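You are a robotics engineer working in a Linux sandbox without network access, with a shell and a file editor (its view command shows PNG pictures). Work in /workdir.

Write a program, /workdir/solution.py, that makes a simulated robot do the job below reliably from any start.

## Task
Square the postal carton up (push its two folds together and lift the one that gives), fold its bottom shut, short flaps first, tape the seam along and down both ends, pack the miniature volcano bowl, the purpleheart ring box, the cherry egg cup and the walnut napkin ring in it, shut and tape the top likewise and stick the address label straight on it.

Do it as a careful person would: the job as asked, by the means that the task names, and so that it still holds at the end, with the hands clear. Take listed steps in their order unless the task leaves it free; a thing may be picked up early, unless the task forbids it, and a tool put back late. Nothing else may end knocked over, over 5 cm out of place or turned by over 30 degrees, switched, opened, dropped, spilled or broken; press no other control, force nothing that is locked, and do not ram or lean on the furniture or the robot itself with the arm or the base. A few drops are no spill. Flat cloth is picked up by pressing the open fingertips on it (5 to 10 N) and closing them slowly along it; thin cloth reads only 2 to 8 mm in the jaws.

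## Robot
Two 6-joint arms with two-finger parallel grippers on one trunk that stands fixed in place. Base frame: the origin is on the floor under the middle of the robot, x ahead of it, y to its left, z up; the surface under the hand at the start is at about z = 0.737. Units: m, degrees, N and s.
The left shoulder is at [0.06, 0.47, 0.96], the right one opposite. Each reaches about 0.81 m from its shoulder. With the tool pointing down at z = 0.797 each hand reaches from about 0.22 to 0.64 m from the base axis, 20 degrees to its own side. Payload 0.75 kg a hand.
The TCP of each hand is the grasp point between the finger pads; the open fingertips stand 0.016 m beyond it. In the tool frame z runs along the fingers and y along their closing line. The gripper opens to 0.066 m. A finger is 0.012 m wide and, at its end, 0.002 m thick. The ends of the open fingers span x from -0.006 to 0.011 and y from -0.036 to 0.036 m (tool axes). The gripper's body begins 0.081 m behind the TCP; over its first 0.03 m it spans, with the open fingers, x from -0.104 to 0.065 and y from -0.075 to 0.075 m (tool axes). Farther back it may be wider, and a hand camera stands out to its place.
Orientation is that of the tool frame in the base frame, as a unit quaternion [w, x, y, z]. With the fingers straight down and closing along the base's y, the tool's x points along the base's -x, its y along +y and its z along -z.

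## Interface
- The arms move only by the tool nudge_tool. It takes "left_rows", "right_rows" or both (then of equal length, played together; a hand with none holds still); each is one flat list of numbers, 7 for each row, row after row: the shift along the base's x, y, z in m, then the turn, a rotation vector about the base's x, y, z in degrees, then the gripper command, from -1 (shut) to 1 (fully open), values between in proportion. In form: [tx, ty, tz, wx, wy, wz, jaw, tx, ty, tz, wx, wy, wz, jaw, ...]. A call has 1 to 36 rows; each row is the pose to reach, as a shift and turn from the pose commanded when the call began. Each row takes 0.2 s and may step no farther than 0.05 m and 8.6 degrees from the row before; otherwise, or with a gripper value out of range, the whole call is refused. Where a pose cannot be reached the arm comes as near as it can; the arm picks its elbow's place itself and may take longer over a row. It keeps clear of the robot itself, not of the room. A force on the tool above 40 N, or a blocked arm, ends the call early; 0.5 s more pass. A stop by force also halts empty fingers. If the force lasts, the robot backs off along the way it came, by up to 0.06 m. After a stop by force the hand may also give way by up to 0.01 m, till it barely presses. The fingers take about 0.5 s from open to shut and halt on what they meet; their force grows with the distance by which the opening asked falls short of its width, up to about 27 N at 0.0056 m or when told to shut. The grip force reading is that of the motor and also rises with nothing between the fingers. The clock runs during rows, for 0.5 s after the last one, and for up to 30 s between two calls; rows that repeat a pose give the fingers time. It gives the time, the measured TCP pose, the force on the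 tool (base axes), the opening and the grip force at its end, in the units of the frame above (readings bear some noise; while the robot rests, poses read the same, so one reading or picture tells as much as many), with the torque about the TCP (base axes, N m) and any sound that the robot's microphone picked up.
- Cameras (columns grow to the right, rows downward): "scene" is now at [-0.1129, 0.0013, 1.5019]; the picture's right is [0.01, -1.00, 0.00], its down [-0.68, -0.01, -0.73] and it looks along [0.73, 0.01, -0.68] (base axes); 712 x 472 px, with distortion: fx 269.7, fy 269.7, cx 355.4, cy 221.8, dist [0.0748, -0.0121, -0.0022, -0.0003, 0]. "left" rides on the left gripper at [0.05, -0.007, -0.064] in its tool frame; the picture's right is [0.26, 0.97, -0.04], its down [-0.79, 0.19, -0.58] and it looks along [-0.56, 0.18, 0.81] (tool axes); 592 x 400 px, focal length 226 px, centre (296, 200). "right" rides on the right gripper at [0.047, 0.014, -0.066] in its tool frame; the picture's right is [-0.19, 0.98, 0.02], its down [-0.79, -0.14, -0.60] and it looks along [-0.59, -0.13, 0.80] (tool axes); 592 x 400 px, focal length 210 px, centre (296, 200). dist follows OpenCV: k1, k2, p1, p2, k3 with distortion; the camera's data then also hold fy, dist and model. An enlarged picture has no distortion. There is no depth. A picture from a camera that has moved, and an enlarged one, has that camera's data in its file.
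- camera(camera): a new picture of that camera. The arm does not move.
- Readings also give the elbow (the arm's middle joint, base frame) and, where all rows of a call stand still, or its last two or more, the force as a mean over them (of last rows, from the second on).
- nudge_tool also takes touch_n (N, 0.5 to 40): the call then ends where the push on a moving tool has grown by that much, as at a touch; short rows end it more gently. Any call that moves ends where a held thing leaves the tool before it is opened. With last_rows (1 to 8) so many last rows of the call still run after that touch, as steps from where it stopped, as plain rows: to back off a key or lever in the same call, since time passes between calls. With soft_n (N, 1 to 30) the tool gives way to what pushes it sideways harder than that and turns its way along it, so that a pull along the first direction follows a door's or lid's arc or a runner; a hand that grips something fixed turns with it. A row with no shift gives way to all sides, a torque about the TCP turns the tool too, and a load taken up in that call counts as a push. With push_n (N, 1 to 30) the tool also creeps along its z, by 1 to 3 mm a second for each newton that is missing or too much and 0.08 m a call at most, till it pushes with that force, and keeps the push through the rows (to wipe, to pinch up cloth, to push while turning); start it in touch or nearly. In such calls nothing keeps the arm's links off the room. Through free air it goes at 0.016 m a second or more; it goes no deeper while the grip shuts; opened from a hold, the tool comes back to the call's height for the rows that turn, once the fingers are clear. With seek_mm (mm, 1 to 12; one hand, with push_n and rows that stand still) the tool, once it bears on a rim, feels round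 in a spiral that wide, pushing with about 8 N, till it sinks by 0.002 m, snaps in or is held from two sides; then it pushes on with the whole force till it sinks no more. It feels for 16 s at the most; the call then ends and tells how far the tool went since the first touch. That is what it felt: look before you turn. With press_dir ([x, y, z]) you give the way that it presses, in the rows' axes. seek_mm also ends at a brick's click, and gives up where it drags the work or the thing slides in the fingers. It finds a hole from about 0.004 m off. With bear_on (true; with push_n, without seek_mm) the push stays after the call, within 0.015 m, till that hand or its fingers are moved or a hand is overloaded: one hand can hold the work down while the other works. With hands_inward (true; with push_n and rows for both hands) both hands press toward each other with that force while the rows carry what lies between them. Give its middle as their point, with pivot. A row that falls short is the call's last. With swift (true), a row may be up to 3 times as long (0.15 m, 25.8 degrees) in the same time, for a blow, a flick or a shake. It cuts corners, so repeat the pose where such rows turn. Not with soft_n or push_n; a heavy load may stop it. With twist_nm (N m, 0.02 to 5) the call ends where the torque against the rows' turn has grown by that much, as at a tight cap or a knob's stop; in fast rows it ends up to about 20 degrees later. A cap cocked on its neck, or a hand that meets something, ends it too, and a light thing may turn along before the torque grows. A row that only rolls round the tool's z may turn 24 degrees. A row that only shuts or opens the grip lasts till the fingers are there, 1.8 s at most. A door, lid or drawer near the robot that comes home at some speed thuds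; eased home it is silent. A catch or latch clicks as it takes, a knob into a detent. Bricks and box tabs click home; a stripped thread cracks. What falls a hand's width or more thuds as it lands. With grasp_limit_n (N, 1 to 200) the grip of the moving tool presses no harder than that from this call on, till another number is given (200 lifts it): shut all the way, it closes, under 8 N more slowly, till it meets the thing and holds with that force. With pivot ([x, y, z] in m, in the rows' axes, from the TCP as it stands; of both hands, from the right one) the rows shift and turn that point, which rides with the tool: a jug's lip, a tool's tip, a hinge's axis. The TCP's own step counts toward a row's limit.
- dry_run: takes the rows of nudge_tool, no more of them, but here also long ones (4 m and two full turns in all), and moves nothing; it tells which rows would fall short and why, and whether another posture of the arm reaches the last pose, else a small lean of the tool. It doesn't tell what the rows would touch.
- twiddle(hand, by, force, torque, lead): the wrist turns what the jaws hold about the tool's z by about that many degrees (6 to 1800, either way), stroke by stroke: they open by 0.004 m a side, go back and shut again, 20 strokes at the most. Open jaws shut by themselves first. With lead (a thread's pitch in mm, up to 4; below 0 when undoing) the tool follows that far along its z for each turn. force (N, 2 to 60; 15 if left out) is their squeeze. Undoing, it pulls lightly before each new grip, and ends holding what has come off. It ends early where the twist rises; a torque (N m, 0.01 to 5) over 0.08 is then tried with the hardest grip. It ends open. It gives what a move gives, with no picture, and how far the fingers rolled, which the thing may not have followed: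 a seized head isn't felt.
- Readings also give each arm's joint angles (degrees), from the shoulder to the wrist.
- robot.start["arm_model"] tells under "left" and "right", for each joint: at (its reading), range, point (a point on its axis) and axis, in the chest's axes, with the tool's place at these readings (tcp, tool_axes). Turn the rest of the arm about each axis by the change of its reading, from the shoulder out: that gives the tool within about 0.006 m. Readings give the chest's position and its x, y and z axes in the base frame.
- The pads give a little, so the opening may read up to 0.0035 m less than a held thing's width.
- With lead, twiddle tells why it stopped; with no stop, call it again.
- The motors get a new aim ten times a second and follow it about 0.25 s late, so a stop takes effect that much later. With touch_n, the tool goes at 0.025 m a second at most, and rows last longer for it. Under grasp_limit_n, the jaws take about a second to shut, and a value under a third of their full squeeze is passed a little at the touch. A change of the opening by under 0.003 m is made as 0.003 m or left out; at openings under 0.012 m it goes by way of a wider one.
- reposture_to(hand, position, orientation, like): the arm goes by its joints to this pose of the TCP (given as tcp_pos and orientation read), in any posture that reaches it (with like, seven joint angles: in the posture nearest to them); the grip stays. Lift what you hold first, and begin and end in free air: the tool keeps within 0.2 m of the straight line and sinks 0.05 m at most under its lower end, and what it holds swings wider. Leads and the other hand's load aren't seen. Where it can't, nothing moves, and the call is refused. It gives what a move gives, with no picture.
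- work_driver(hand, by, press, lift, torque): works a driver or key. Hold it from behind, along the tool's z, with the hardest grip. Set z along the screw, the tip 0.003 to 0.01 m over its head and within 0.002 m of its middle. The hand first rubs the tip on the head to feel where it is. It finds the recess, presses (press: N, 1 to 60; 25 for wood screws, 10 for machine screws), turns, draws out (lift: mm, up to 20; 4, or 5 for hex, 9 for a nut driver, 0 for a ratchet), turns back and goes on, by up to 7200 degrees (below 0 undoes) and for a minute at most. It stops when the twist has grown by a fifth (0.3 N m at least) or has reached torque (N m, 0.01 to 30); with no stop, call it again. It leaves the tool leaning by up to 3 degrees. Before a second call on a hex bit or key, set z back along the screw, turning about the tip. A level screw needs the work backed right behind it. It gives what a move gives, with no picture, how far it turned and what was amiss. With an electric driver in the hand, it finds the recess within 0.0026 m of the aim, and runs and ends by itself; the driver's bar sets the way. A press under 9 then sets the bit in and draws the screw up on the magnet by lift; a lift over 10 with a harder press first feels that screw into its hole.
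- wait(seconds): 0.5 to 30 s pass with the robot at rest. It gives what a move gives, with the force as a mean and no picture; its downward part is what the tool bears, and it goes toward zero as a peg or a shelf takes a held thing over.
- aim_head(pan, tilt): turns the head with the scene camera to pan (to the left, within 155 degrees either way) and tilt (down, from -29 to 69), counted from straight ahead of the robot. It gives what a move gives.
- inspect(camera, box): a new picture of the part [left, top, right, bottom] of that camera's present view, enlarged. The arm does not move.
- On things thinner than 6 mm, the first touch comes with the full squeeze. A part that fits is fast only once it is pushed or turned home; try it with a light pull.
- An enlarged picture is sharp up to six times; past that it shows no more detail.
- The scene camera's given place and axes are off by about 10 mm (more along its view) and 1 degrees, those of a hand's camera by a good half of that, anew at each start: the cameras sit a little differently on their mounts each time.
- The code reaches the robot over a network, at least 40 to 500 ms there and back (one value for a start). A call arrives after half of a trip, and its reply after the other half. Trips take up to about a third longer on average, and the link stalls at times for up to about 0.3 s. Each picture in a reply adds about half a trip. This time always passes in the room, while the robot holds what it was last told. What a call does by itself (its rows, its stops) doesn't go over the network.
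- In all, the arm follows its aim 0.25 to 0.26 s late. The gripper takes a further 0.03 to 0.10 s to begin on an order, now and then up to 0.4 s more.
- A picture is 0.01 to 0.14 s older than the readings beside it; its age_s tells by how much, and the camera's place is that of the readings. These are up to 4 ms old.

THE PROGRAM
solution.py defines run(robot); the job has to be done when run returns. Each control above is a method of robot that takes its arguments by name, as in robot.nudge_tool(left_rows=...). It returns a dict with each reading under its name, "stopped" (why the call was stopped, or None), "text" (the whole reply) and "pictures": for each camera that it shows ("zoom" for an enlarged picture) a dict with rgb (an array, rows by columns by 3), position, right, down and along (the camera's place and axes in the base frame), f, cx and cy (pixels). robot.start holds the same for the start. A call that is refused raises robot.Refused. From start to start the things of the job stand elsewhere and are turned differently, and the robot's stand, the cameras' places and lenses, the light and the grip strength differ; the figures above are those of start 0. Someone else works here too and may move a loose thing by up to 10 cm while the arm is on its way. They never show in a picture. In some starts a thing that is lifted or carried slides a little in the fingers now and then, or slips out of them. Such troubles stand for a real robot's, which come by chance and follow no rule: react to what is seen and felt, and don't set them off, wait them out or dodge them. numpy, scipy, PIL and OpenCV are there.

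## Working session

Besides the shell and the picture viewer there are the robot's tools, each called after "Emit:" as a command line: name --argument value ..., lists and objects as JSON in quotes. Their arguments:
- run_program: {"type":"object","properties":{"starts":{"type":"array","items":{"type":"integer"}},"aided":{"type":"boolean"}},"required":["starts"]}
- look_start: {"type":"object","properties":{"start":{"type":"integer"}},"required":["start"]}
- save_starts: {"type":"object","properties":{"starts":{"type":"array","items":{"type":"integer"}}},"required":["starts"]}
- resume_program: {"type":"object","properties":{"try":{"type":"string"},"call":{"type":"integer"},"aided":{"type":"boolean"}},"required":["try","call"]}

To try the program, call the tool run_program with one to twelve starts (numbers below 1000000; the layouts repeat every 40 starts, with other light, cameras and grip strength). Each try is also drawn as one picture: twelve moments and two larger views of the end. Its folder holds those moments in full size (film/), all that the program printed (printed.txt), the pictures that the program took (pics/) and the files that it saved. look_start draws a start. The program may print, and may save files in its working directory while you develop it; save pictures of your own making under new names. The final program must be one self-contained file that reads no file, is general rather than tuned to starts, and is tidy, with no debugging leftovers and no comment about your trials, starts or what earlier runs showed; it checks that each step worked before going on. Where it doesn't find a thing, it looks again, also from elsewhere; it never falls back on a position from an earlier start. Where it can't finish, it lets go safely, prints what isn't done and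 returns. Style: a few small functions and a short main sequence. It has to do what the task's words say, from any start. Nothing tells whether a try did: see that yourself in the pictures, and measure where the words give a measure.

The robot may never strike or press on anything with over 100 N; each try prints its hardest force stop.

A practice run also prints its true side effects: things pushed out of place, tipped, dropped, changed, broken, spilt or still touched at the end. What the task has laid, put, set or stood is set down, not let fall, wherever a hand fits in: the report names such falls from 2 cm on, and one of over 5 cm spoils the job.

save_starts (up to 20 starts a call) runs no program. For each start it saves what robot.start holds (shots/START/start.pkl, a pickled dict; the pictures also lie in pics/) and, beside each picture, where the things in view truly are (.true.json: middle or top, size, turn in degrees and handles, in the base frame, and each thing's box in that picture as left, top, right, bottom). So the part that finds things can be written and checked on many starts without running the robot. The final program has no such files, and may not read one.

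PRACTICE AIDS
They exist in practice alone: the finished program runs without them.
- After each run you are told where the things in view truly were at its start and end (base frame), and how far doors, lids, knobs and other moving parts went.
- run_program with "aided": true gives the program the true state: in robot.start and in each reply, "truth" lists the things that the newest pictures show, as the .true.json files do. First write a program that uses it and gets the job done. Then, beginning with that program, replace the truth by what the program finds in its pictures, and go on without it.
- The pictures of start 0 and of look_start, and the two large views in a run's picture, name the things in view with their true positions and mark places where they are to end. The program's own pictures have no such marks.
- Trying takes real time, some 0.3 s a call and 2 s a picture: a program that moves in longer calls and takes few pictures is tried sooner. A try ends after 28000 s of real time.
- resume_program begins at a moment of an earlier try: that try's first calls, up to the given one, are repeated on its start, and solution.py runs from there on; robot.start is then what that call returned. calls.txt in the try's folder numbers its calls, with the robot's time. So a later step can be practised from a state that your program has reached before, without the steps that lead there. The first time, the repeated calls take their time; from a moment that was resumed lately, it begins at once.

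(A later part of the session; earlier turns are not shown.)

```bash
cd /workdir && cat src/c_vision.py src/d_things.py
```

```text
class View:
    """A camera, set right by a shift and a turn. Pixels are complex numbers: column + 1j * row."""

    def __init__(self, picture, error):
        self.f, self.middle, self.size = picture["f"], picture["cx"] + 1j * picture["cy"], np.array(picture["rgb"].shape[1::-1])
        self.given = picture["position"], np.column_stack([picture[k] for k in ("right", "down", "along")])
        self.correct(error)

    def correct(self, error):
        self.error, self.eye, self.axes = error, self.given[0] + error[:3], Rot.from_rotvec(error[3:]).as_matrix() @ self.given[1]
        return self

    def pixel(self, points):
        d = (points - self.eye) @ self.axes
        return self.middle + self.f * (d[..., 0] + 1j * d[..., 1]) / np.maximum(d[..., 2], 0.01)

    def hull(self, points):
        pixels = self.pixel(points)
        return cv2.convexHull(np.int32(np.c_[pixels.real, pixels.imag].round()))


class Shot(View):
    """A picture with its tones (brightness, redness, yellowness) and the doubled directions of its edges."""

    def __init__(self, picture, error):
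        super().__init__(picture, error)
        self.rgb = picture["rgb"]  # dbg
        light = np.log(cv2.GaussianBlur(np.float32(picture["rgb"]), (0, 0), 1) + 8)
        self.tone = light @ np.float32([[1 / 3, 1, 0.5], [1 / 3, -1, 0.5], [1 / 3, 0, -1]])
        edges = (cv2.Sobel(self.tone, -1, 1, 0) + 1j * cv2.Sobel(self.tone, -1, 0, 1)) ** 2
        edges = (edges / (np.median(np.abs(edges), (0, 1)) + 1e-6)).sum(-1)
        self.edges = np.float32(np.dstack([edges.real, edges.imag]) / (np.abs(edges) + 30)[..., None])

    def keep_white(self):
        """Keep only the edges around what is whitest."""
        white = cv2.morphologyEx(self.tone[..., 0] - self.tone[..., 2], cv2.MORPH_CLOSE, np.ones((15, 15)))
        self.edges *= cv2.morphologyEx(np.uint8(white > np.percentile(white, 98) - 0.3), cv2.MORPH_GRADIENT, np.ones((9, 9)))[..., None]

    def blank(self, parts):
        """Drop the edges that belong to a known thing."""
        hull = self.hull(corners(parts))
        cv2.polylines(cv2.fillConvexPoly(self.edges, hull, 0), [hull], True, 0, 4)

    def matcher(self, parts, blur, hiders=()):
        """A function that tells, for sets of these parts' corners, how well their outline lies on the picture's edges."""
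        a, b, t = outline(parts, self, max(3, 1.5 * blur), hiders)
        field = cv2.GaussianBlur(self.edges, (0, 0), blur)

        def match(points):
            pixels = np.complex64(self.pixel(points))
            d = pixels[:, b] - pixels[:, a] + np.float32(1e-6)
            return -(sample(field, pixels[:, a] + t * d).view(np.complex64)[..., 0] * d.conj() / d).real.mean(-1)
        return match if len(t) else lambda points: np.zeros(len(points))

    def match(self, parts, blur=1, hiders=()):
        return self.matcher(parts, blur, hiders)(corners(parts)[None])[0]


def sample(image, pixels):
    return cv2.remap(image, np.float32(pixels.real), np.float32(pixels.imag), cv2.INTER_LINEAR)


def block(centre, edges):
    """A part is a convex body between two rings of corners. This one has three edge vectors."""
    return centre + np.array([[(-1, -1, s), (1, -1, s), (1, 1, s), (-1, 1, s)] for s in (-1, 1)]) @ np.array(edges) / 2


def turned(*profiles, at=(0, 0, 0)):
    """Round upright parts, each from the radius and height of its lower and its upper rim."""
    ring = np.array([heading(a) for a in range(0, 360, 15)])
    return [at + np.array([r0 * ring + h0 * Z, r1 * ring + h1 * Z]) for r0, h0, r1, h1 in profiles]


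def corners(parts):
    return np.concatenate(parts, None).reshape(-1, 3)


def hidden(points, eye, part):
    planes = ConvexHull(part.reshape(-1, 3)).equations
    near, far = (p @ planes[:, :3].T + planes[:, 3] + 1e-4 for p in (eye, points))
    t = near / (near - far + 1e-12)
    return np.where(near > far, t, 0).max(-1) < np.minimum(np.where(near < far, t, 1).min(-1), 1)


def outline(parts, view, spacing, hiders):
    """Points on the visible edges of parts, each as the numbers of two corners and its share of the way between them."""
    points, lines, first = corners(parts), [], 0
    for low, high in parts:
        k = np.arange(len(low))
        facing = (np.cross(np.roll(low, -1, 0) - low, high - low) * (view.eye - low)).sum(-1) > 0
        sides, rim = k[(facing != np.roll(facing, 1)) | (len(k) == 4)], np.c_[k, np.roll(k, -1)]
        lines.append(first + np.vstack([rim, rim + len(k), np.c_[sides, sides + len(k)]]))
        first += 2 * len(k)
    lines = np.vstack(lines)
    ends = np.r_[0, np.cumsum(np.abs(np.diff(view.pixel(points)[lines])))]
    t, line = np.modf(np.interp(np.arange(0.5, ends[-1], spacing), ends, range(len(ends))))
    a, b = lines[line.astype(int)].T
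    points = points[a] + t[:, None] * (points[b] - points[a])
    seen = ~np.any([hidden(points, view.eye, part) for part in (*parts, *hiders)], 0)
    return a[seen], b[seen], np.float32(t[seen])


def fit(shot, model, guess, spread, blurs=(8, 4, 2, 1), hiders=()):
    """The best match of a model with a picture, and the model's numbers for it, about so far from a guess."""
    best, scatter, random = np.array(guess, float), 0, np.random.default_rng(0)
    for blur in blurs:
        parts = model(*best)
        match, points = shot.matcher(parts, blur, hiders), corners(parts)
        slopes = np.array([corners(model(*best + step)) - points for step in np.diag(spread) / 20]) * 20
        mean, scatter = np.zeros(len(best)), scatter + np.eye(len(best)) * (blur / blurs[0]) ** 2
        for _ in range(4):
            trials = random.multivariate_normal(mean, scatter, 100 * len(best))
            doubt = 0.002 / blur * ((trials + (best - guess) / spread) ** 2).sum(1)
            elite = trials[np.argsort(doubt - match(points + np.tensordot(trials, slopes, 1)))[:6 * len(best)]]
            mean, scatter = elite.mean(0), 1.5 * np.cov(elite.T)
        best += mean * spread
    return shot.match(model(*best), 1, hiders), best


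def best_of(scored):
    return max(scored, key=lambda pair: pair[0])


def search(shot, thing, area, turns):
    """The best match of a thing anywhere in an area, turned by up to so many degrees either way, and the thing there."""
    size = norm(corners(thing.shape(*thing.place[3:]))[:, :2], axis=1).max()
    grain, found = 0.002 + size / 70, []
    tiles = np.ceil(np.ptp(area, axis=1) / (0.12 + 1.3 * size)).astype(int)
    tile, blur, stride = np.ptp(area, axis=1) / tiles, grain * shot.f / norm(shot.eye - (*np.mean(area, 1), thing.table)), 200 * grain / size
    shifts = np.array(list(product(*(np.arange(-side / 2, side / 2, 1.4 * grain) for side in tile), [0])))
    for i, j, yaw in product(*map(range, tiles), np.arange(-turns, turns + 1, stride)):
        place = np.r_[np.min(area, 1) + tile * (i + 0.5, j + 0.5), thing.place[2] + yaw, thing.place[3:]]
        parts = thing.model(*place)
        matches = shot.matcher(parts, blur)(corners(parts) + shifts[:, None])
        place[:2] += shifts[matches.argmax(), :2]
        found.append((matches.max(), *place))
    spread = (grain, grain, stride / 2, *thing.spread[3:])
    match, place = best_of(fit(shot, thing.model, guess[1:], spread, (blur, (blur + 1) / 2, 1)) for guess in sorted(found)[-5:])
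    return match, thing._replace(place=place)


LONG, SHORT, WALL, FLAP, BOARD = 0.21, 0.15, 0.101, 0.075, 0.004
LEVEL = (90, 90, 90, 90)
LYING, UPRIGHT, ON_END = np.eye(3), turn(X, 90), turn(Y, 90) @ turn(X, 90)
LABEL, FEEDER = np.array([0.114, 0.076, 0.0003]), 0.075
CUP, RING, CASE, BOWL = ITEMS = "egg cup", "napkin ring", "ring box", "volcano bowl"
Kind = namedtuple("Kind", "area turns parts_mm")
KINDS = {
    "carton": Kind(((0.24, 0.62), (-0.38, 0.02)), 90, None),
    "tape gun": Kind(((0.3, 0.64), (-0.64, -0.22)), 90, [
        *turned((54, 5, 54, 53), (37, 52, 37, 53.2), (14, 53, 14, 58), at=(37, 9, 0)), *turned((12, 5, 12, 55), at=(140, -50, 0)),
        block((107, -11.7, 29), [(46, -87.5, 0), (0.3, 0, 0), (0, 0, 48)]), block((-87, -17, 29), np.diag((125, 20, 31))),
        np.array([[(-38, -32, z), (140, -54, z), (70, 23, z), (-38, 23, z)] for z in (0.4, 3.4)])]),
    "label feeder": Kind(((0.42, 0.68), (-0.12, 0.36)), 70, [
        block(1000 * FEEDER * Z, np.diag(1000 * LABEL)), block((31, 0, 36), np.diag((108, 119, 72)))]),
    "screw rack": Kind(((0.32, 0.6), (0.1, 0.5)), 90, [
        block((0, 0, 14), np.diag((240, 60, 28))), block((100, 0, 102), np.diag((14, 70, 14)))]),
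    CUP: Kind(((0.22, 0.68), (-0.2, 0.4)), 0, turned((19, 0, 19, 1.5), (19.5, 22, 23, 40.5), (20.5, 39, 20.5, 40.7))),
    RING: Kind(((0.22, 0.68), (-0.2, 0.4)), 0, turned((23, 0, 24.5, 8.5), (24, 24, 23.5, 31), (17, 30, 17, 31.2))),
    CASE: Kind(((0.22, 0.68), (-0.2, 0.4)), 0, turned((22.5, 0, 22.5, 28.5), (6, 37, 6, 37.5))),
    BOWL: Kind(((0.22, 0.68), (-0.2, 0.4)), 90, [turned((12, 0, 21, 12))[0] * (1.3, 1, 1), *turned((13, 12.2, 4.5, 21))])}


def rigid_shape(name, size=1.0):
    return [part * size / 1000 for part in KINDS[name].parts_mm]


def carton_shape(stance, base, angle, *flaps):
    """Each wall with its two flaps. The carton's own axes run along its front wall, toward the flaps that move, and to the back."""
    end, parts = slope(X, angle), []
    for k, (along, middle) in enumerate(((X, -SHORT * end), (end, LONG * X), (-X, SHORT * end), (-end, -LONG * X))):
        out = np.cross(Y, along)
        middle, (length, height) = (middle + BOARD * out) / 2, (SHORT, WALL - 2 * BOARD) if k % 2 else (LONG, WALL)
        parts.append(block(middle, (length * along, height * Y, BOARD * out)))
        for side, fold in ((Y, np.radians(flaps[k])), (-Y, np.radians(base))):
            flap = side * np.cos(fold) - out * np.sin(fold)
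            parts.append(block(middle + (height * side + FLAP * flap) / 2, ((length - 0.006) * along, FLAP * flap, BOARD * np.cross(along, flap))))
    parts = np.array(parts) @ stance.T
    return parts - parts[..., 2].min() * Z


def placed(parts, pose):
    return [part @ pose.R.T + pose.p for part in parts]


class Thing(namedtuple("Thing", "shape table place spread")):
    """Something on the table. Its place is x, y, yaw and the numbers of its shape; each is unsure by its spread."""

    def model(self, x, y, yaw, *own):
        return placed(self.shape(*own), Pose((x, y, self.table), turn(Z, yaw)))

    parts = property(lambda self: self.model(*self.place))
    solid = property(lambda self: bounds(self.parts, self.place[2]))
    pose = property(lambda self: Pose(np.array([*self.place[:2], self.table]), turn(Z, self.place[2])))


class Carton(namedtuple("Carton", "centre yaw angle stance flaps base", defaults=(2, LYING, (0, 0, 0, 0), 0))):
    """The angle is that of its walls. Upright, its flaps are the left, far, right and near one; base is the fold of those below."""
    axes = property(lambda self: turn(Z, self.yaw) @ self.stance)
    upright = property(lambda self: self.stance[2, 1] > 0.5)
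    seam = property(lambda self: heading(self.yaw))
    left = property(lambda self: heading(self.yaw + 90))
    rim = property(lambda self: self.centre + (WALL / 2 - 0.003) * Z)
    lid = property(lambda self: self.centre + (WALL + BOARD) / 2 * Z)


PARK = Pose(np.array([0.3, 0.45, 1.03]), DOWN), Pose(np.array([0.4, -0.45, 1.12]), DOWN)


class Worker(Rig):
    """The robot with what it has seen."""
    gun_out = pressed = False

    def __init__(self, robot):
        super().__init__(robot)
        self.table, self.things, self.matches, self.carton, self.hoped, self.attempt = 0.74, {}, {}, None, [], 0
        self.call("aim_head", pan=-10, tilt=52)
        self.head = self.view("scene")

    def view(self, camera):
        view = View(self.call("camera", camera=camera)["pictures"][camera], np.zeros(6))
        if camera in SIDE:
            arm = getattr(self, camera)
            R = arm.R @ arm.told.R.T
            view.correct(np.r_[arm.p + R @ (view.eye - arm.told.p) - view.eye, np.radians(rotvec(R))])
        return view

    def look(self, points, border, camera="scene"):
        """An enlarged picture of some points, with a border in metres."""
        view = self.head if camera == "scene" else self.view(camera)
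        pixels = view.pixel(np.reshape(points, (-1, 1, 3)) + border * np.vstack([view.axes.T, -view.axes.T]))
        box = np.clip([(pixels.real.min(), pixels.imag.min()), (pixels.real.max(), pixels.imag.max())], 0, view.size - 1)
        return Shot(self.call("inspect", camera=camera, box=[int(v) for v in box.flat])["pictures"]["zoom"], view.error)

    def look_for(self, name, points, border, camera="scene"):
        shot = self.look(points, border, camera)
        for other in self.things.keys() - {name} if name in ITEMS else ():
            shot.blank(self.things[other].parts)
        return shot

    def look_closely(self, name, guesses):
        shot = self.look_for(name, np.vstack([corners(guess.parts) for guess in guesses]), 0.07 if name in ITEMS else 0.04)
        match, place, guess = best_of((*fit(shot, guess.model, guess.place, guess.spread), guess) for guess in guesses)
        if name == "carton" and guess.spread[-1] > 1:
            for k in range(4, 8):
                place[k] = max((place[k], *range(-20, 111, 10)), key=lambda fold: shot.match(
                    guess.model(*place[:k], fold, *place[k + 1:]), 3) - abs(fold - place[k]) / 20000)
            match, place = fit(shot, guess.model, place, np.divide(guess.spread, 2), (4, 2, 1))
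        return match, guess._replace(place=place)

    def see(self, name, guesses=None):
        """Look at a thing where it should be; failing that, search for it with the head and then with a hand's camera."""
        guesses, (area, turns, _) = guesses or [self.things[name]], KINDS[name]
        known, best = guesses if name in self.matches else [], self.matches.get(name, 0)
        turns = 30 if known and name == "carton" else turns
        match, thing = self.look_closely(name, known) if known else (0, None)
        if match <= 0.72 * best:
            log('  search', name, f'{match:.2f} {best:.2f}')  # dbg
            side, ground, best = "left" if sum(area[1]) > 0 else "right", list(product(*area, [self.table])), 0
            for camera in ("scene", side):
                self.swing(*PARK)
                if camera == side:
                    self.swing(**{side: Pose(np.array([0.28, 0.2 * SIDE[side], 1.1]), DOWN)})
                shot = self.look_for(name, ground, 0.04 if name in ITEMS else 0.13, camera)
                self.swing(*PARK)
                match, thing = self.look_closely(name, [*known, best_of(search(shot, guess, area, turns) for guess in guesses)[1]])
                if match > (0.17 if name == "carton" else 0.28):
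                    break
            else:
                raise Failed(f"the {name} was not found")
        seen(self, name, thing, match)  # dbg
        self.things[name], self.matches[name] = thing, max(match, best)
        return thing

    def approach(self, name, left=None, right=None):
        """Take the hands near a thing and see that it is still there."""
        before = corners(self.things[name].parts)
        self.swing(left, right)
        shifts = corners(self.see(name).parts) - before
        if norm(shifts.mean(0)) > 0.007 or name not in ITEMS and np.abs(shifts).max() > 0.015:
            raise Failed(f"the {name} was moved")
        self.swing(left, right)

    def solids(self, *without):
        """The things seen on the table, and its crowded back and left end, as blocks."""
        found = [TABLE_BACK]
        for name, thing in self.things.items():
            if name not in without:
                found += [thing.solid] if name in (*ITEMS, "carton") else [bounds([part], thing.place[2]) for part in thing.parts]
            if name == "screw rack":
                found.append(Solid(thing.pose.p + 0.17 * thing.pose.R[:, 1], thing.pose.R[:, 0], (0.2, 0.12), 0.0, self.table + 0.07))
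        return found


def lying(fold, yaw, angle=2):
    """The carton lying on its front wall, with its left fold at a point of the table."""
    return Carton(fold + (LONG * heading(yaw) + SHORT * slope(heading(yaw), angle)) / 2 + BOARD * Z, yaw, angle)


def left_fold(carton):
    return carton.centre - lying(np.zeros(3), carton.yaw, carton.angle).centre


def as_carton(thing):
    (stance, base), (yaw, angle, *flaps) = thing.shape.args, thing.place[2:]
    return Carton(corners(thing.parts[::3]).mean(0), yaw, max(angle, 1), stance, flaps, base)


def as_thing(carton, table):
    loose = carton.upright and norm(np.subtract(carton.flaps, LEVEL)) > 1
    return Thing(partial(carton_shape, carton.stance, carton.base), table, (*carton.centre[:2], carton.yaw, carton.angle, *carton.flaps),
                 (0.012, 0.012, 5, min(5, carton.angle / 3), *4 * [6 if loose else 0.01]))


def see_carton(g, *cartons):
    """Look which of these states the carton is in, and just how."""
    g.swing(*PARK)
    g.carton = as_carton(g.see("carton", [as_thing(carton, g.table) for carton in cartons]))
    return g.carton


WEDGE = np.array([(3.1 + s * (5.5 + d / 4), y, 16.3 - d) for d in (0, 10, 26) for y in (0.3 + d / 26, 2.3 + 0.31 * d) for s in (1, -1)]) / 1000
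SHOWN = np.array([[(0.3, 0.2, 0.9), (0.42, 0.18, 0.89), (0.44, -0.06, 0.9), (0.29, -0.08, 0.89), (0.3, 0.05, 0.97)],
                  [(0.3, -0.36, 0.9), (0.46, -0.3, 0.9), (0.44, -0.08, 0.9), (0.3, 0.05, 0.89), (0.3, -0.15, 0.97)]])
USUAL_ERRORS = np.r_[3 * [0.008], 3 * [0.015], 2 * [0.7, 0.6, 0, 0.7, 2.5, 2, 2.5, 0.004, 0.004, 0.003]]


def showing_poses(g, arm, point, random):
    """Poses of all kinds in which the head sees both open fingertips at a point."""
    for R in Rot.from_quat(random.normal(size=(3000, 4))).as_matrix():
        pose, (across, _, along) = tip_at(point, R, OPEN), np.abs(unit(g.head.eye - point) @ R)
        if across > 0.45 and along < 0.7 and ease(arm, [pose], [TABLE._replace(top=0.86), TABLE_BACK]) > 0.8 and abs(arm.angles(pose)[4]) < 110:
            yield pose


def fingertips(arm, before, shot):
    """The pixels of the open fingertips that have come into a picture, each with its place on the hand."""
    change = shot.tone - before.tone
    dark = np.median(shot.tone[change[..., 0] < np.percentile(change[..., 0], 3)], 0)
    finger = np.sign(norm(change, axis=-1) - np.maximum(0.25, norm(shot.tone - dark, axis=-1))) * (norm(before.tone - dark, axis=-1) > 0.35)
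    wedges, matches = [(WEDGE + arm.gap / 2 * Y) * (1, s, 1) for s in (1, -1)], []
    for wedge in wedges:
        end, whole = (cv2.fillConvexPoly(np.zeros_like(finger), shot.hull(arm.p + part @ arm.R.T), 1) for part in (wedge[:8], wedge))
        shape = (2 * whole - 1) * cv2.dilate(end, np.ones((19, 19)))
        matches.append(cv2.matchTemplate(np.pad(finger, 120), shape, cv2.TM_CCORR) / (np.abs(shape).sum() + 1))
    for wedge, own, other in zip(wedges, matches, matches[::-1]):
        (x, y), tip = cv2.minMaxLoc(own + cv2.dilate(other, np.ones((31, 31))))[3], wedge[:4].mean(0)
        if own[y, x] > 0.72:
            yield shot.pixel(arm.p + arm.R @ tip) + complex(x - 120, y - 120), tip


def calibrate(g):
    """Set the head's camera and both arms right by the sight of the fingertips."""
    sights, random = [], np.random.default_rng(0)
    for arm, points in zip(g.arms, SHOWN):
        g.swing(*PARK)
        for point, before in [(point, g.look(point, 0.075)) for point in points]:
            for pose in islice(showing_poses(g, arm, point, random), 3):
                arm.swing(pose)
                shot = g.look(point, 0.075)
                sights += [(arm, arm.q, before, *found) for found in fingertips(arm, before, shot)]

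    def misses(errors):
        eye, g.left.error, g.right.error = np.split(errors * USUAL_ERRORS, (6, 16))
        d = np.array([(view.correct(eye).pixel(*placed([tip], arm.pose(q))) - pixel) / view.f for arm, q, view, pixel, tip in sights])
        return np.r_[1000 * d.real, 1000 * d.imag, errors]
    errors = least_squares(misses, least_squares(misses, np.zeros(26), loss="soft_l1").x, loss="cauchy", f_scale=2).x
    r = np.abs(misses(errors)[:-26])  # dbg
    eye, g.left.error, g.right.error = np.split(errors * USUAL_ERRORS, (6, 16))
    g.head.correct(eye)
    log('calib', len(sights), f'{np.median(r):.2f} {np.percentile(r, 90):.1f} |', fmt(eye * 1000), *('| ' + fmt(a.error * np.r_[7 * [10], 3 * [1000]]) for a in g.arms))  # dbg


def survey(g):
    """Find the table's height by a touch on the flat carton, and then every thing."""
    calibrate(g)
    flat = see_carton(g, Carton(np.zeros(3), -90), Carton(np.zeros(3), 90))
    touch = tip_at(flat.centre + 0.03 * Z, tool_axes(slope(heading(40), -80), -X), SHUT)
    g.right.swing(above(touch, 0.04))
    g.right.move(touch, free=True)
    feel_down(g.right, 0.05)
    g.table = g.right.tip[2] - 0.0132
    g.right.move(above(touch, 0.04))
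    g.swing(*(pose._replace(jaw=OPEN) for pose in PARK))
    see_carton(g, flat)
    for name in list(KINDS)[1:]:
        own = (1,) if name in ITEMS else ()
        g.see(name, [Thing(partial(rigid_shape, name), g.table, (0, 0, 0, *own), (0.005, 0.005, 5, *np.multiply(own, 0.04)))])
    g.gun_home = g.things["tape gun"].pose
```

```bash
cd /workdir && cat src/e_items.py src/f_carton.py
```

```text
SLOTS = {BOWL: (-0.04, 1), CASE: (-0.031, -1), CUP: (0.02, 1), RING: (0.031, -1)}
PACKING_LEAN, PACKING_YAW = -20, 65


def grips(item, lean):
    """Poses in which the open fingers stand on either side of an item."""
    yaws = range(0, 360, 15) if item.half[0] < 0.002 else (-15, 0, 15, 165, 180, 195)
    point = item.centre + (item.top - item.centre[2] - 0.008) * 0.42 * Z
    return [tip_at(point, turn(Z, bearing(item.along) + yaw) @ turn(Y, lean) @ DOWN, OPEN) for yaw in yaws]


def check_grip(arm, name, width):
    if arm.gap < width:
        raise Failed(f"the {name} is not in the hand")


def pick(g, arm, name, grip, height):
    g.approach(name, **{arm.side: above(grip, height)})
    arm.move(above(grip, 0.045), free=True)
    arm.move(grip, grip._replace(jaw=SHUT), step=0.012, hold=3, grasp_limit_n=15)
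    note(g, 'grip', name)  # dbg
    check_grip(arm, name, 0.025)
    arm.move(above(arm.goal, height), step=0.018)
    check_grip(arm, name, 0.025)


def put(arm, name, pose, height):
    """Set an item down, open the fingers just clear of it and go up."""
    arm.swing(above(pose, height)._replace(jaw=SHUT))
    arm.move(above(pose, 0.4 * height)._replace(jaw=SHUT), step=0.02, free=True)
    arm.move(pose._replace(jaw=SHUT), step=0.01)
    note(arm.rig, 'put', name)  # dbg
    check_grip(arm, name, 0.025)
    arm.move(pose._replace(jaw=min(OPEN, (arm.gap + 0.012) / 0.033 - 1)), hold=3, grasp_limit_n=200)
    arm.move(above(arm.goal, height), step=0.018)


def free_spots(g, solids):
    """Spots on the table, each with a mark that is 0 if it looks bare and has room around it, and less otherwise."""
    spots = np.array(list(product(np.arange(0.3, 0.51, 0.02), np.arange(-0.04, 0.31, 0.02), [g.table])))
    shot, disc = g.look(spots, 0.05), np.array([r * heading(a) for r in (0.015, 0.03) for a in range(0, 360, 15)])
    edges = sample(norm(cv2.GaussianBlur(shot.edges, (0, 0), 4), axis=-1), shot.pixel(spots[:, None] + disc)).max(1)
    room = np.min([distance(spots, solid._replace(top=9)) for solid in solids], 0)
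    return zip(np.minimum(0, (room - 0.045) / 0.02) + np.minimum(0, 0.15 - edges) * 3, spots)


def shift_item(g, name, worth):
    """Take an item to the free spot that is worth most, turned as the right hand needs it for packing."""
    thing, solids = g.things[name], g.solids(name)
    item = thing.solid
    spots = sorted((mark + worth(item._replace(centre=spot)), *spot) for mark, spot in free_spots(g, solids) if mark > -1.5)[-5:]

    def room(arm, pose):
        return min(ease(arm, [pose, above(pose)], solids), 0.7) - pose.R[2, 2] / 2

    def ways(arm, lean):
        first, grip = best_of((room(arm, grip), grip) for grip in grips(item, lean))
        for (mark, *spot), yaw in product(spots, range(-120, 121, 20)):
            place, askew = moved(grip, turn(Z, yaw), item.centre, np.array(spot)), abs(item.along @ heading(PACKING_YAW + 90 - yaw))
            yield first + room(arm, place) + mark - abs(yaw) / 1500 - 80 * item.half[0] * askew, (arm, grip, place, spot, yaw)
    arm, grip, place, spot, yaw = best_of(way for arm in g.arms for lean in range(-60, 61, 15) for way in ways(arm, lean))[1]
    log('  shift', name, arm.side, fmt(item.centre * 1000), '->', fmt(np.array(spot) * 1000), yaw, fmt([s[0] * 100 for s in spots]), 'ease', fmt([100 * ease(arm, [p, above(p)], solids) for p in (grip, place)]), f'{grip.R[2, 2]:.2f}')  # dbg
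    pick(g, arm, name, grip, 0.08)
    put(arm, name, place, 0.08)
    g.things[name] = thing._replace(place=(*spot[:2], thing.place[2] + yaw, *thing.place[3:]))
    g.swing(*PARK)
    g.see(name)


def packing_grip(g, item, solids):
    """How easily the right hand takes an item, leaning as it must in the box, and its grip for that."""
    def mark(pose):
        easy = min(ease(g.right, [pose, above(pose), above(pose, 0.205)], solids), 0.8)
        return easy - abs(g.right.angles(pose)[6]) / 1000 if easy > 0 else easy
    return best_of((mark(pose), pose) for pose in grips(item, PACKING_LEAN))


def box_walls(box):
    """The walls and the flaps of the upright box, as blocks."""
    sides = zip((box.left, box.seam, -box.left, -box.seam), box.flaps, 2 * ((SHORT, LONG), (LONG, SHORT)))
    points = [(box.lid + (span + BOARD) / 2 * out + r * slope(out, 90 + fold), out, length)
              for out, fold, (span, length) in sides for r in np.linspace(0, FLAP, 4)]
    return [Solid(point, out, (0, length / 2), BOARD / 2, point[2] + BOARD) for point, out, length in points]


def put_in(g, name, grip):
    """Lower an item to its own place on the floor of the box."""
    box, walls, (along, row) = g.carton, box_walls(g.carton), SLOTS[name]
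    spot = np.array([*box.centre[:2], g.table]) + axes(box.seam) @ (along, 0.031 * row, 2 * BOARD + 0.002)
    places = [moved(grip, turn(Z, box.yaw + 90 * row + yaw) @ turn(Y, PACKING_LEAN) @ DOWN @ grip.R.T, g.things[name].solid.centre, spot)
              for yaw in range(-30, 31, 3)]
    place = max(places, key=lambda pose: min(margin(g.right.angles(pose)) / 500,
                                             *(clearance(above(pose, z), walls) for z in (0, 0.03, 0.06))))
    log('  in', name, round(1000 * clearance(place, walls)), round(margin(g.right.angles(place))))  # dbg
    pick(g, g.right, name, grip, 0.205)
    put(g.right, name, place, 0.195)
    del g.things[name]


def unpacked(g):
    return [name for name in ITEMS if name in g.things]


def pack_one(g):
    """Pack an item that the right hand can take; if there is none, bring one within its reach."""
    items = {name: g.see(name).solid for name in unpacked(g)}
    options = {name: packing_grip(g, item, g.solids(name)) for name, item in items.items()}
    name = max(items, key=lambda name: options[name][0])
    log('  pack', name, fmt([100 * o[0] for o in options.values()]))  # dbg
    if options[name][0] > 0.2 - 0.1 * g.attempt:
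        return put_in(g, name, options[name][1])
    name = min(items, key=lambda name: norm(items[name].centre[:2] - (0.3, 0.12)))
    solids = g.solids(name)
    shift_item(g, name, lambda item: packing_grip(g, item._replace(along=heading(PACKING_YAW), half=(0.003, 0)), solids)[0] - item.centre[0])


BENCH, SEAM = np.array([0.40, -0.125, 0]), -18


def bench_place(g):
    """Where the carton stands for folding, taping and packing, as a block."""
    places = [Solid(BENCH + [x, y, g.table], heading(SEAM), (LONG / 2 + BOARD, SHORT / 2 + BOARD), 0.0, g.table + WALL + FLAP)
              for x in (0, -0.01, -0.02) for y in np.arange(-0.04, 0.05, 0.01)]
    fixed = g.solids("carton", *ITEMS)
    return max(places, key=lambda place: 2 * min(0.035, *(gap(place, solid) for solid in fixed)) - norm((place.centre - BENCH)[:2]))


def footprint(flat):
    return Solid(flat.centre, flat.seam, ((LONG + SHORT) / 2, WALL / 2 + FLAP), 0.0, flat.centre[2] + 0.007)


def slide_way(flat, to, count=6):
    """The flat carton on its way to another place; it shifts early and turns late."""
    return [flat._replace(centre=flat.centre + t * (2 - t) * (to.centre - flat.centre), yaw=flat.yaw + t * t * (to.yaw - flat.yaw))
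            for t in np.linspace(0, 1, count)]


def on_top(flat, left, force=0.0, up=0.0):
    """Fingertips on top of the flat carton, toward its two folds."""
    top = flat.centre + (0.007 + up) * Z
    return (tip_at(top - 0.14 * flat.seam, tool_axes(left, -Z), -0.4, -force * Z),
            tip_at(top + 0.06 * flat.seam, tool_axes(-Z, heading(-150)), -0.4, -force * Z))


def slide(g, flat, to):
    """Press on the flat carton with both hands and slide it to another place."""
    way, height = slide_way(flat, to._replace(centre=to.centre + 0.012 * unit(to.centre - flat.centre)), 9), SHORT * slope(X, g.carton.angle)[2]
    left = max((slope(heading(yaw), -pitch) for pitch in (75, 60, 45) for yaw in (-100, -85, -30, -15)),
               key=lambda left: ease(g.left, [on_top(t, left)[0] for t in way]))
    g.approach("carton", *on_top(flat, left, up=height + 0.075))
    g.move(on_top(flat, left, up=height + 0.015), free=True)
    g.move(*(on_top(t, left, 5, -0.003) for t in way), step=0.008)
    g.move(on_top(to, left), on_top(to, left, up=height + 0.075))


def on_folds(carton, angle, force=0.0, out=0.0, up=(0, 0), tilt=11):
    """The corner of one left finger in the left fold, the flanks of the right fingers on the right fold.

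    That finger stands on the table, so its tilt sets its corner to the crease's height. From square on,
    the right hand bears down so that the table alone holds the carton."""
    u, v, left = carton.seam, carton.left, left_fold(carton)
    right = left + LONG * u + SHORT * slope(u, angle)
    t = np.interp(angle, (15, 70), (0, 1))
    R = turn(Z, 55 * max(0, 1 - 1.7 * t)) @ turn(v, (tilt - 44) * t * t - tilt) @ turn(u, -32 * (1 - t * t)) @ tool_axes(-Z, -u)
    return (finger_at(left - (0.008 + out) * u + (0.002 + 0.003 * t + up[0]) * Z, R, v, force * (0.5 - 0.4 * t) * u),
            tip_at(right + (0.008 + 0.012 * t + out) * u + (up[1] - 0.004 - 0.003 * t) * Z, turn(v, -26 * t) @ tool_axes(-Z, u), 0.3,
                   -force * slope(u, np.interp(angle, (0, 80, 92, 110), (0, 32, 72, 85)))))


def strength(point):
    """How hard the right arm can push sideways at a point before it counts as blocked."""
    return min(27, 0.052 * STIFFNESS[0] / norm(point[:2] - (0.06, -0.47)) ** 2)


def push_folds(g, carton, tilt):
    """Push the folds together and lift the right one, which gives, so far over that the walls spring back to square."""
    def go(*steps):
        g.move(*(on_folds(carton, max(angle, carton.angle), force, out, up, tilt) for angle, force, out in steps), step=0.008, swing=5)

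    def go_right(*steps):
        g.right.move(*(on_folds(carton, angle, force, 0, up)[1] for angle, force in steps), step=0.006)
    g.approach("carton", *on_folds(carton, carton.angle, 0, 0.008, (0.08, 0.08), tilt))
    g.hoped = [lying(left_fold(carton), carton.yaw, angle) for angle in (20, 45, 70, 88)]
    g.move(*(on_folds(carton, carton.angle, 0, 0.008, (z, z), tilt) for z in (0.02, 0.008)), free=True)
    up, flat = (0.008 - feel_down(g.left), 0), carton.angle < 6
    if flat:
        feel_down(g.right)
        up = up[0], g.right.p[2] + 0.003 - on_folds(carton, carton.angle)[1].p[2]
    go((0, 0, 0.008), (0, 8, 0))
    span = norm(g.left.tip - g.right.tip)
    for force in (13, 18, 21, 23, 25, 27) if flat else (14,):
        go((8, force, 0))
        if norm(g.right.sent.p - g.right.told.p) > 0.053 or norm(g.right.force) > 23:
            break
    note(g, f'up {fmt(np.array(up) * 1000)} force {force} span {span:.3f}')  # dbg
    go((12, force - 2, 0), (17, 18, 0), (24, 13, 0), (40, 7, 0))
    note(g, f'span {norm(g.left.tip - g.right.tip):.3f}')  # dbg
    if norm(g.left.tip - g.right.tip) > span + 0.012:
        go((20, 6, 0), (0, 4, 0), (0, 0, 0.005))
        raise Failed("the carton did not open")
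    go((55, 5, 0), (70, 4, 0), (80, 4, 0), (92, 10, 0))
    note(g, 'square')  # dbg
    g.left.move(above(shifted(g.left.goal, -0.01 * carton.seam), 0.06), above(shifted(g.left.goal, -0.15 * carton.seam), 0.16))
    go_right(*((angle, 9) for angle in np.linspace(100, 142, 5)))
    g.call("wait", seconds=10)
    note(g, 'over')  # dbg
    go_right((125, 5), (110, 3), (100, 0))
    g.right.move(above(shifted(g.right.goal, 0.04 * carton.seam)), step=0.015)


def leaning_room(flat, solid):
    """How far a block is from the left wall when that leans out past square."""
    reach = min(0.125, 1.35 * (solid.top - flat.centre[2] + 0.012))
    return gap(solid, footprint(flat._replace(centre=flat.centre - reach * flat.seam))) - 0.008


def hinders(item, flat, to, bench):
    """Whether an item is in the way of sliding the carton to a place, squaring it there and standing it on the bench."""
    return (gap(item, bench) < 0.03 or (item.centre - bench.centre) @ heading(SEAM + 90) < 0.125 or leaning_room(to, item) < 0
            or min(clearance(on_folds(to, angle, out=0.015)[0], [item]) for angle in (2, 45, 90)) < 0.008
            or to is not flat and min(gap(item, footprint(t)) for t in slide_way(flat, to)[1:]) < 0.008)


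def squaring_place(g, flat, bench, bother):
    """The place for squaring that the hands reach well and that asks for the least moving about."""
    fixed, items = g.solids("carton", *ITEMS), [g.things[name].solid for name in ITEMS]

    def mark(to):
        hands = [on_folds(to, 2, out=0.008), on_folds(to, 45), on_folds(to, 90), (on_folds(to, 90)[0], on_folds(to, 142)[1])]
        room = min(ease(arm, poses, fixed) for arm, poses in zip(g.arms, zip(*hands)))
        if room < 0:
            return room - 9
        gaps = [min(gap(footprint(t), solid) for solid in [PLATFORM, *fixed]) for t in slide_way(flat, to)]
        return (min(room, 0.6) + 50 * min(0, min(gaps) - min(gaps[0], 0.015), *(leaning_room(to, solid) for solid in fixed))
                + strength(hands[0][1].p) / 20 - 0.15 * sum(hinders(item, flat, to, bench) for item in items) - bother * (to is not flat)
                - norm(to.centre - flat.centre) - abs(to.yaw - flat.yaw) / 200)
    return max([flat] + [flat._replace(centre=np.array([x, y, flat.centre[2]]), yaw=yaw) for x in np.arange(0.36, 0.45, 0.02)
                         for y in np.arange(-0.26, -0.05, 0.02) for yaw in (flat.yaw, -90, -75, -60)], key=mark)


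def make_room(g, flat, to, bench):
    for name in ITEMS:
        item = g.things[name].solid
        if hinders(item, flat, to, bench):
            shift_item(g, name, lambda there: -norm(there.centre - item.centre)
                       - 2 * hinders(there._replace(centre=there.centre - 0.005 * Y, half=(0, 0), round=0.035), flat, to, bench))


def square_up(g):
    bench = bench_place(g)
    for bother in (0.15, 0.3, 0.5) if g.carton.angle < 55 else ():
        flat = lying(left_fold(g.carton), g.carton.yaw)
        to = squaring_place(g, flat, bench, bother + g.carton.angle / 100)
        log('  place', fmt(flat.centre[:2] * 1000), round(flat.yaw), '->', fmt(to.centre[:2] * 1000), round(to.yaw), 'bench', fmt(bench.centre * 1000))  # dbg
        make_room(g, flat, to, bench)
        if to is flat:
            break
        slide(g, flat, to)
        see_carton(g, *(lying(left_fold(on), on.yaw, g.carton.angle) for on in slide_way(flat, to)[3:]))
    push_folds(g, g.carton, (11, 7, 15)[g.attempt % 3])


def stand(g):
    """Take the open carton by a long bottom flap and stand it on its top flaps."""
    carton, (u, v, w) = g.carton, g.carton.axes.T
    to = Carton(bench_place(g).centre + (FLAP + WALL / 2) * Z, SEAM, 180 - carton.angle, UPRIGHT)
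    hinge = carton.centre + (SHORT * slope(u, carton.angle) + BOARD * w) / 2 - (WALL / 2 + BOARD) * v

    def way(bend, yaw):
        grip = tip_at(hinge - 0.038 * v, turn(w, yaw) @ tool_axes(v, u), SHUT)
        bent, edge = moved(grip, turn(u, -bend), hinge, hinge), hinge - FLAP * v
        around = moved(grip, turn(u, -bend), edge, edge + min(bend, 25) * 0.0006 * w)._replace(jaw=OPEN)
        last = moved(grip, to.axes @ turn(Z, 180) @ carton.axes.T, carton.centre, to.centre)
        return [shifted(around, -0.06 * around.R[:, 2]), around, bent, last]
    near, around, bent, last = way(*max(product(range(0, 41, 5), (-20, 0, 20, 40)),
                                        key=lambda c: min(ease(g.right, way(*c)), 0.8) - c[0] / 200 - c[1] / 1000))
    log('  stand ease', round(ease(g.right, [near, around, bent, last]), 2))  # dbg
    g.approach("carton", right=above(near, 0.05))
    g.hoped = [to]
    g.right.move(near, free=True)
    g.right.move(around, step=0.015)
    g.right.move(bent, step=0.015, hold=1)
    note(g, 'pinch')  # dbg
    check_grip(g.right, "flap", 0.0008)
    hanging = moved(last, turn(Z, (carton.yaw - SEAM) % 360 - 180), last.p, [*(bent.p + last.p)[:2] / 2, last.p[2] + 0.07])
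    g.right.move(above(bent, 0.04), hanging, above(last, 0.07), above(last, 0.015), step=0.02, free=True)
    note(g, 'hang')  # dbg
    g.right.move(last, last._replace(jaw=0), step=0.008, hold=2)
    g.right.move(above(g.right.goal))


def on_flap(hinge, inward, angle, radius, force):
    """A point on the outside of a flap that is folded in by an angle, and the push that folds it on."""
    along, push = slope(inward, 90 - angle), slope(inward, -angle)
    return hinge + radius * along - BOARD * push, force * push


def on_short_flaps(box, angle, radius, force=0.0, gap=0.066):
    """One finger of each hand on a short flap; the other comes down outside the end wall."""
    for s in (1, -1):
        point, push = on_flap(box.rim - s * (LONG / 2 * box.seam + 0.012 * box.left), s * box.seam, angle, radius, force)
        yield finger_at(point, tool_axes(slope(-s * box.left, -64), s * box.left), s * box.seam, push, gap)


def fold_short_flaps(g):
    """Fold both short flaps in so far that they spring back to level."""
    def go(*steps, **options):
        g.move(*(on_short_flaps(g.carton, *step) for step in steps), **options)
    g.hoped = [g.carton._replace(flaps=(g.carton.flaps[0], 92, g.carton.flaps[2], 92))]
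    g.swing(*on_short_flaps(g.carton, -15, 0.1))
    go((-25, 0.06), free=True)
    go((0, 0.055, 1), (20, 0.052, 4), (45, 0.05, 5), (70, 0.046, 5), (95, 0.042, 5), (125, 0.042, 5),
       (138, 0.044, 5, 0.052), (146, 0.045, 3, 0.036), (156, 0.046, 0, 0.024), step=0.007, hold=3)
    g.call("wait", seconds=7)
    note(g, 'short')  # dbg
    go((125, 0.044, 0), (90, 0.044), (15, 0.075), step=0.015)
    g.move(*([shifted(arm.goal, SIDE[arm.side] * out * g.carton.left + 0.035 * Z) for arm in g.arms] for out in (0.04, 0.16)))


def on_long_flaps(box, angle, radius, force=0.0):
    """Both open fingers of each hand on a long flap."""
    for inward in (-box.left, box.left):
        point, push = on_flap(box.rim - SHORT / 2 * inward + BOARD * Z - 0.025 * box.seam, inward, angle, radius, force)
        yield tip_at(point, tool_axes(slope(inward, -32), -Z), OPEN, push)


def fold_long_flaps(g):
    """Fold both long flaps in, which also squares the box and turns it to suit the hands."""
    def go(box, *steps, **options):
        g.move(*(on_long_flaps(box, *step) for step in steps), **options)
    shut = g.carton._replace(yaw=SEAM, angle=90, flaps=(53, 90, 53, 90))
    g.hoped = [shut]
    g.swing(*on_long_flaps(g.carton, -45, 0.13))
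    go(g.carton, (-50, 0.065), free=True)
    go(g.carton, (-25, 0.06), (-5, 0.06), step=0.007)
    go(shut, (0, 0.058, 3), (20, 0.058, 6), (45, 0.058, 6), (70, 0.056, 6), (90, 0.052, 7), step=0.007)
    g.call("wait", seconds=6)
    note(g, 'long')  # dbg
    go(shut, (70, 0.056), (20, 0.07), (-45, 0.13), step=0.015)


def on_walls(point, seam, roll, force=0.0, out=0.0, pitch=7):
    """The open fingers of both hands on the long walls; they grip only when nearly square to them."""
    for left in (np.cross(Z, seam), np.cross(seam, Z)):
        yield tip_at(point + (SHORT / 2 + BOARD + out) * left, tool_axes(slope(-left, -pitch), slope(-seam, 18 - roll)), 0.6, -force * left)


def carry_box(g, way):
    """Squeeze the box between the hands and take it along a way of points, each with its seam and roll."""
    def off(point, seam, roll, up, out=0.06, pitch=20):
        return on_walls(point + up * Z, seam, roll, 0, out, pitch)
    first, last = partial(on_walls, *way[0]), partial(on_walls, *way[-1])
    g.approach("carton", *off(*way[0], 0.1))
    g.move(first(0, 0.015), free=True)
    g.move(first(0), first(8), step=0.008)
    g.move(*(on_walls(point + 0.018 * Z, seam, roll, 8) for point, seam, roll in way), last(8), last(0), step=0.012, swing=5)
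    note(g, 'tipped')  # dbg
    g.move(off(*way[-1], 0.005, 0.015, 10), off(*way[-1], 0.035, 0.025, 15), off(*way[-1], 0.1), off(*way[-1], 0.16))


def centre_box(g):
    """Take the upright box back to the bench if it has got away from there."""
    box, bench = g.carton, bench_place(g).centre
    if box.upright and (norm((box.centre - bench)[:2] / (0.025, 0.04)) > 1 or abs(box.yaw - SEAM) > 14):
        to, up = box._replace(centre=np.array([*bench[:2], box.centre[2]]), yaw=SEAM), 0.032 * Z
        log('  !! centre box', fmt((box.centre - bench)[:2] * 1000), round(box.yaw))  # dbg
        carry_box(g, [(box.centre + up, box.seam, 90), (to.centre + up, to.seam, 90)])
        see_carton(g, to, box)


def tip_over(g):
    """Squeeze the box ahead of its middle and tip it onto the face that is toward the robot, higher up where things stand close."""
    box, bench, solids = g.carton, bench_place(g).centre, g.solids("carton")
    half, ahead, back, stance = (0.109, 0.012, 0.025, ON_END) if box.upright else (0.0545, 0.032, 0.02, UPRIGHT)
    to = bench - back * heading(SEAM)

    def tipping(yaw, up):
        foot = np.array([*box.centre[:2], g.table]) + (ahead + 0.75 * up) * box.seam
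        return [(foot + t * (to - foot) + slope(X, 90 * t) @ (0.13 + up, 0, half + ahead + 0.75 * up) * Z,
                 heading(box.yaw + t * (SEAM + yaw - box.yaw)), 90 * t) for t in np.linspace(0, 1, 10)]
    way = max((tipping(yaw, up) for up in (0, 0.006, 0.012) for yaw in (0, 5, 10)),
              key=lambda way: min(0.007, *(round(clearance(next(on_walls(*at)), solids), 3) for at in way)))
    log('  tip', round(1000 * (way[0][0][2] - g.table)), round(bearing(way[-1][1])))  # dbg
    g.hoped = [Carton(to if box.upright else bench, bearing(way[-1][1]), 90, stance, base=90)]
    carry_box(g, way)


def in_long_flaps(box, angle, radius, force=0.0):
    """One finger of each hand on the inside of a long flap."""
    for inward, pitch in ((-box.left, 55), (box.left, 75)):
        point, push = on_flap(box.rim - SHORT / 2 * inward + BOARD * Z, inward, angle, radius, 1)
        yield finger_at(point + BOARD * push, tool_axes(slope(box.seam, -pitch), -box.seam), inward, -force * push)


def spread_flaps(g):
    """Bend the long flaps outward to make room for the hand."""
    def go(*steps, **options):
        g.move(*(in_long_flaps(g.carton, *step) for step in steps), **options)
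    g.hoped = [g.carton._replace(flaps=(-20, 0, -20, 0))]
    g.swing(*in_long_flaps(g.carton, 0, 0.12))
    go((10, 0.09), (20, 0.055), free=True)
    go((0, 0.052, 1), (-20, 0.052, 5), (-48, 0.052, 5), step=0.007)
    g.call("wait", seconds=5)
    note(g, 'spread')  # dbg
    go((-30, 0.055), (0, 0.08), (0, 0.12))
```

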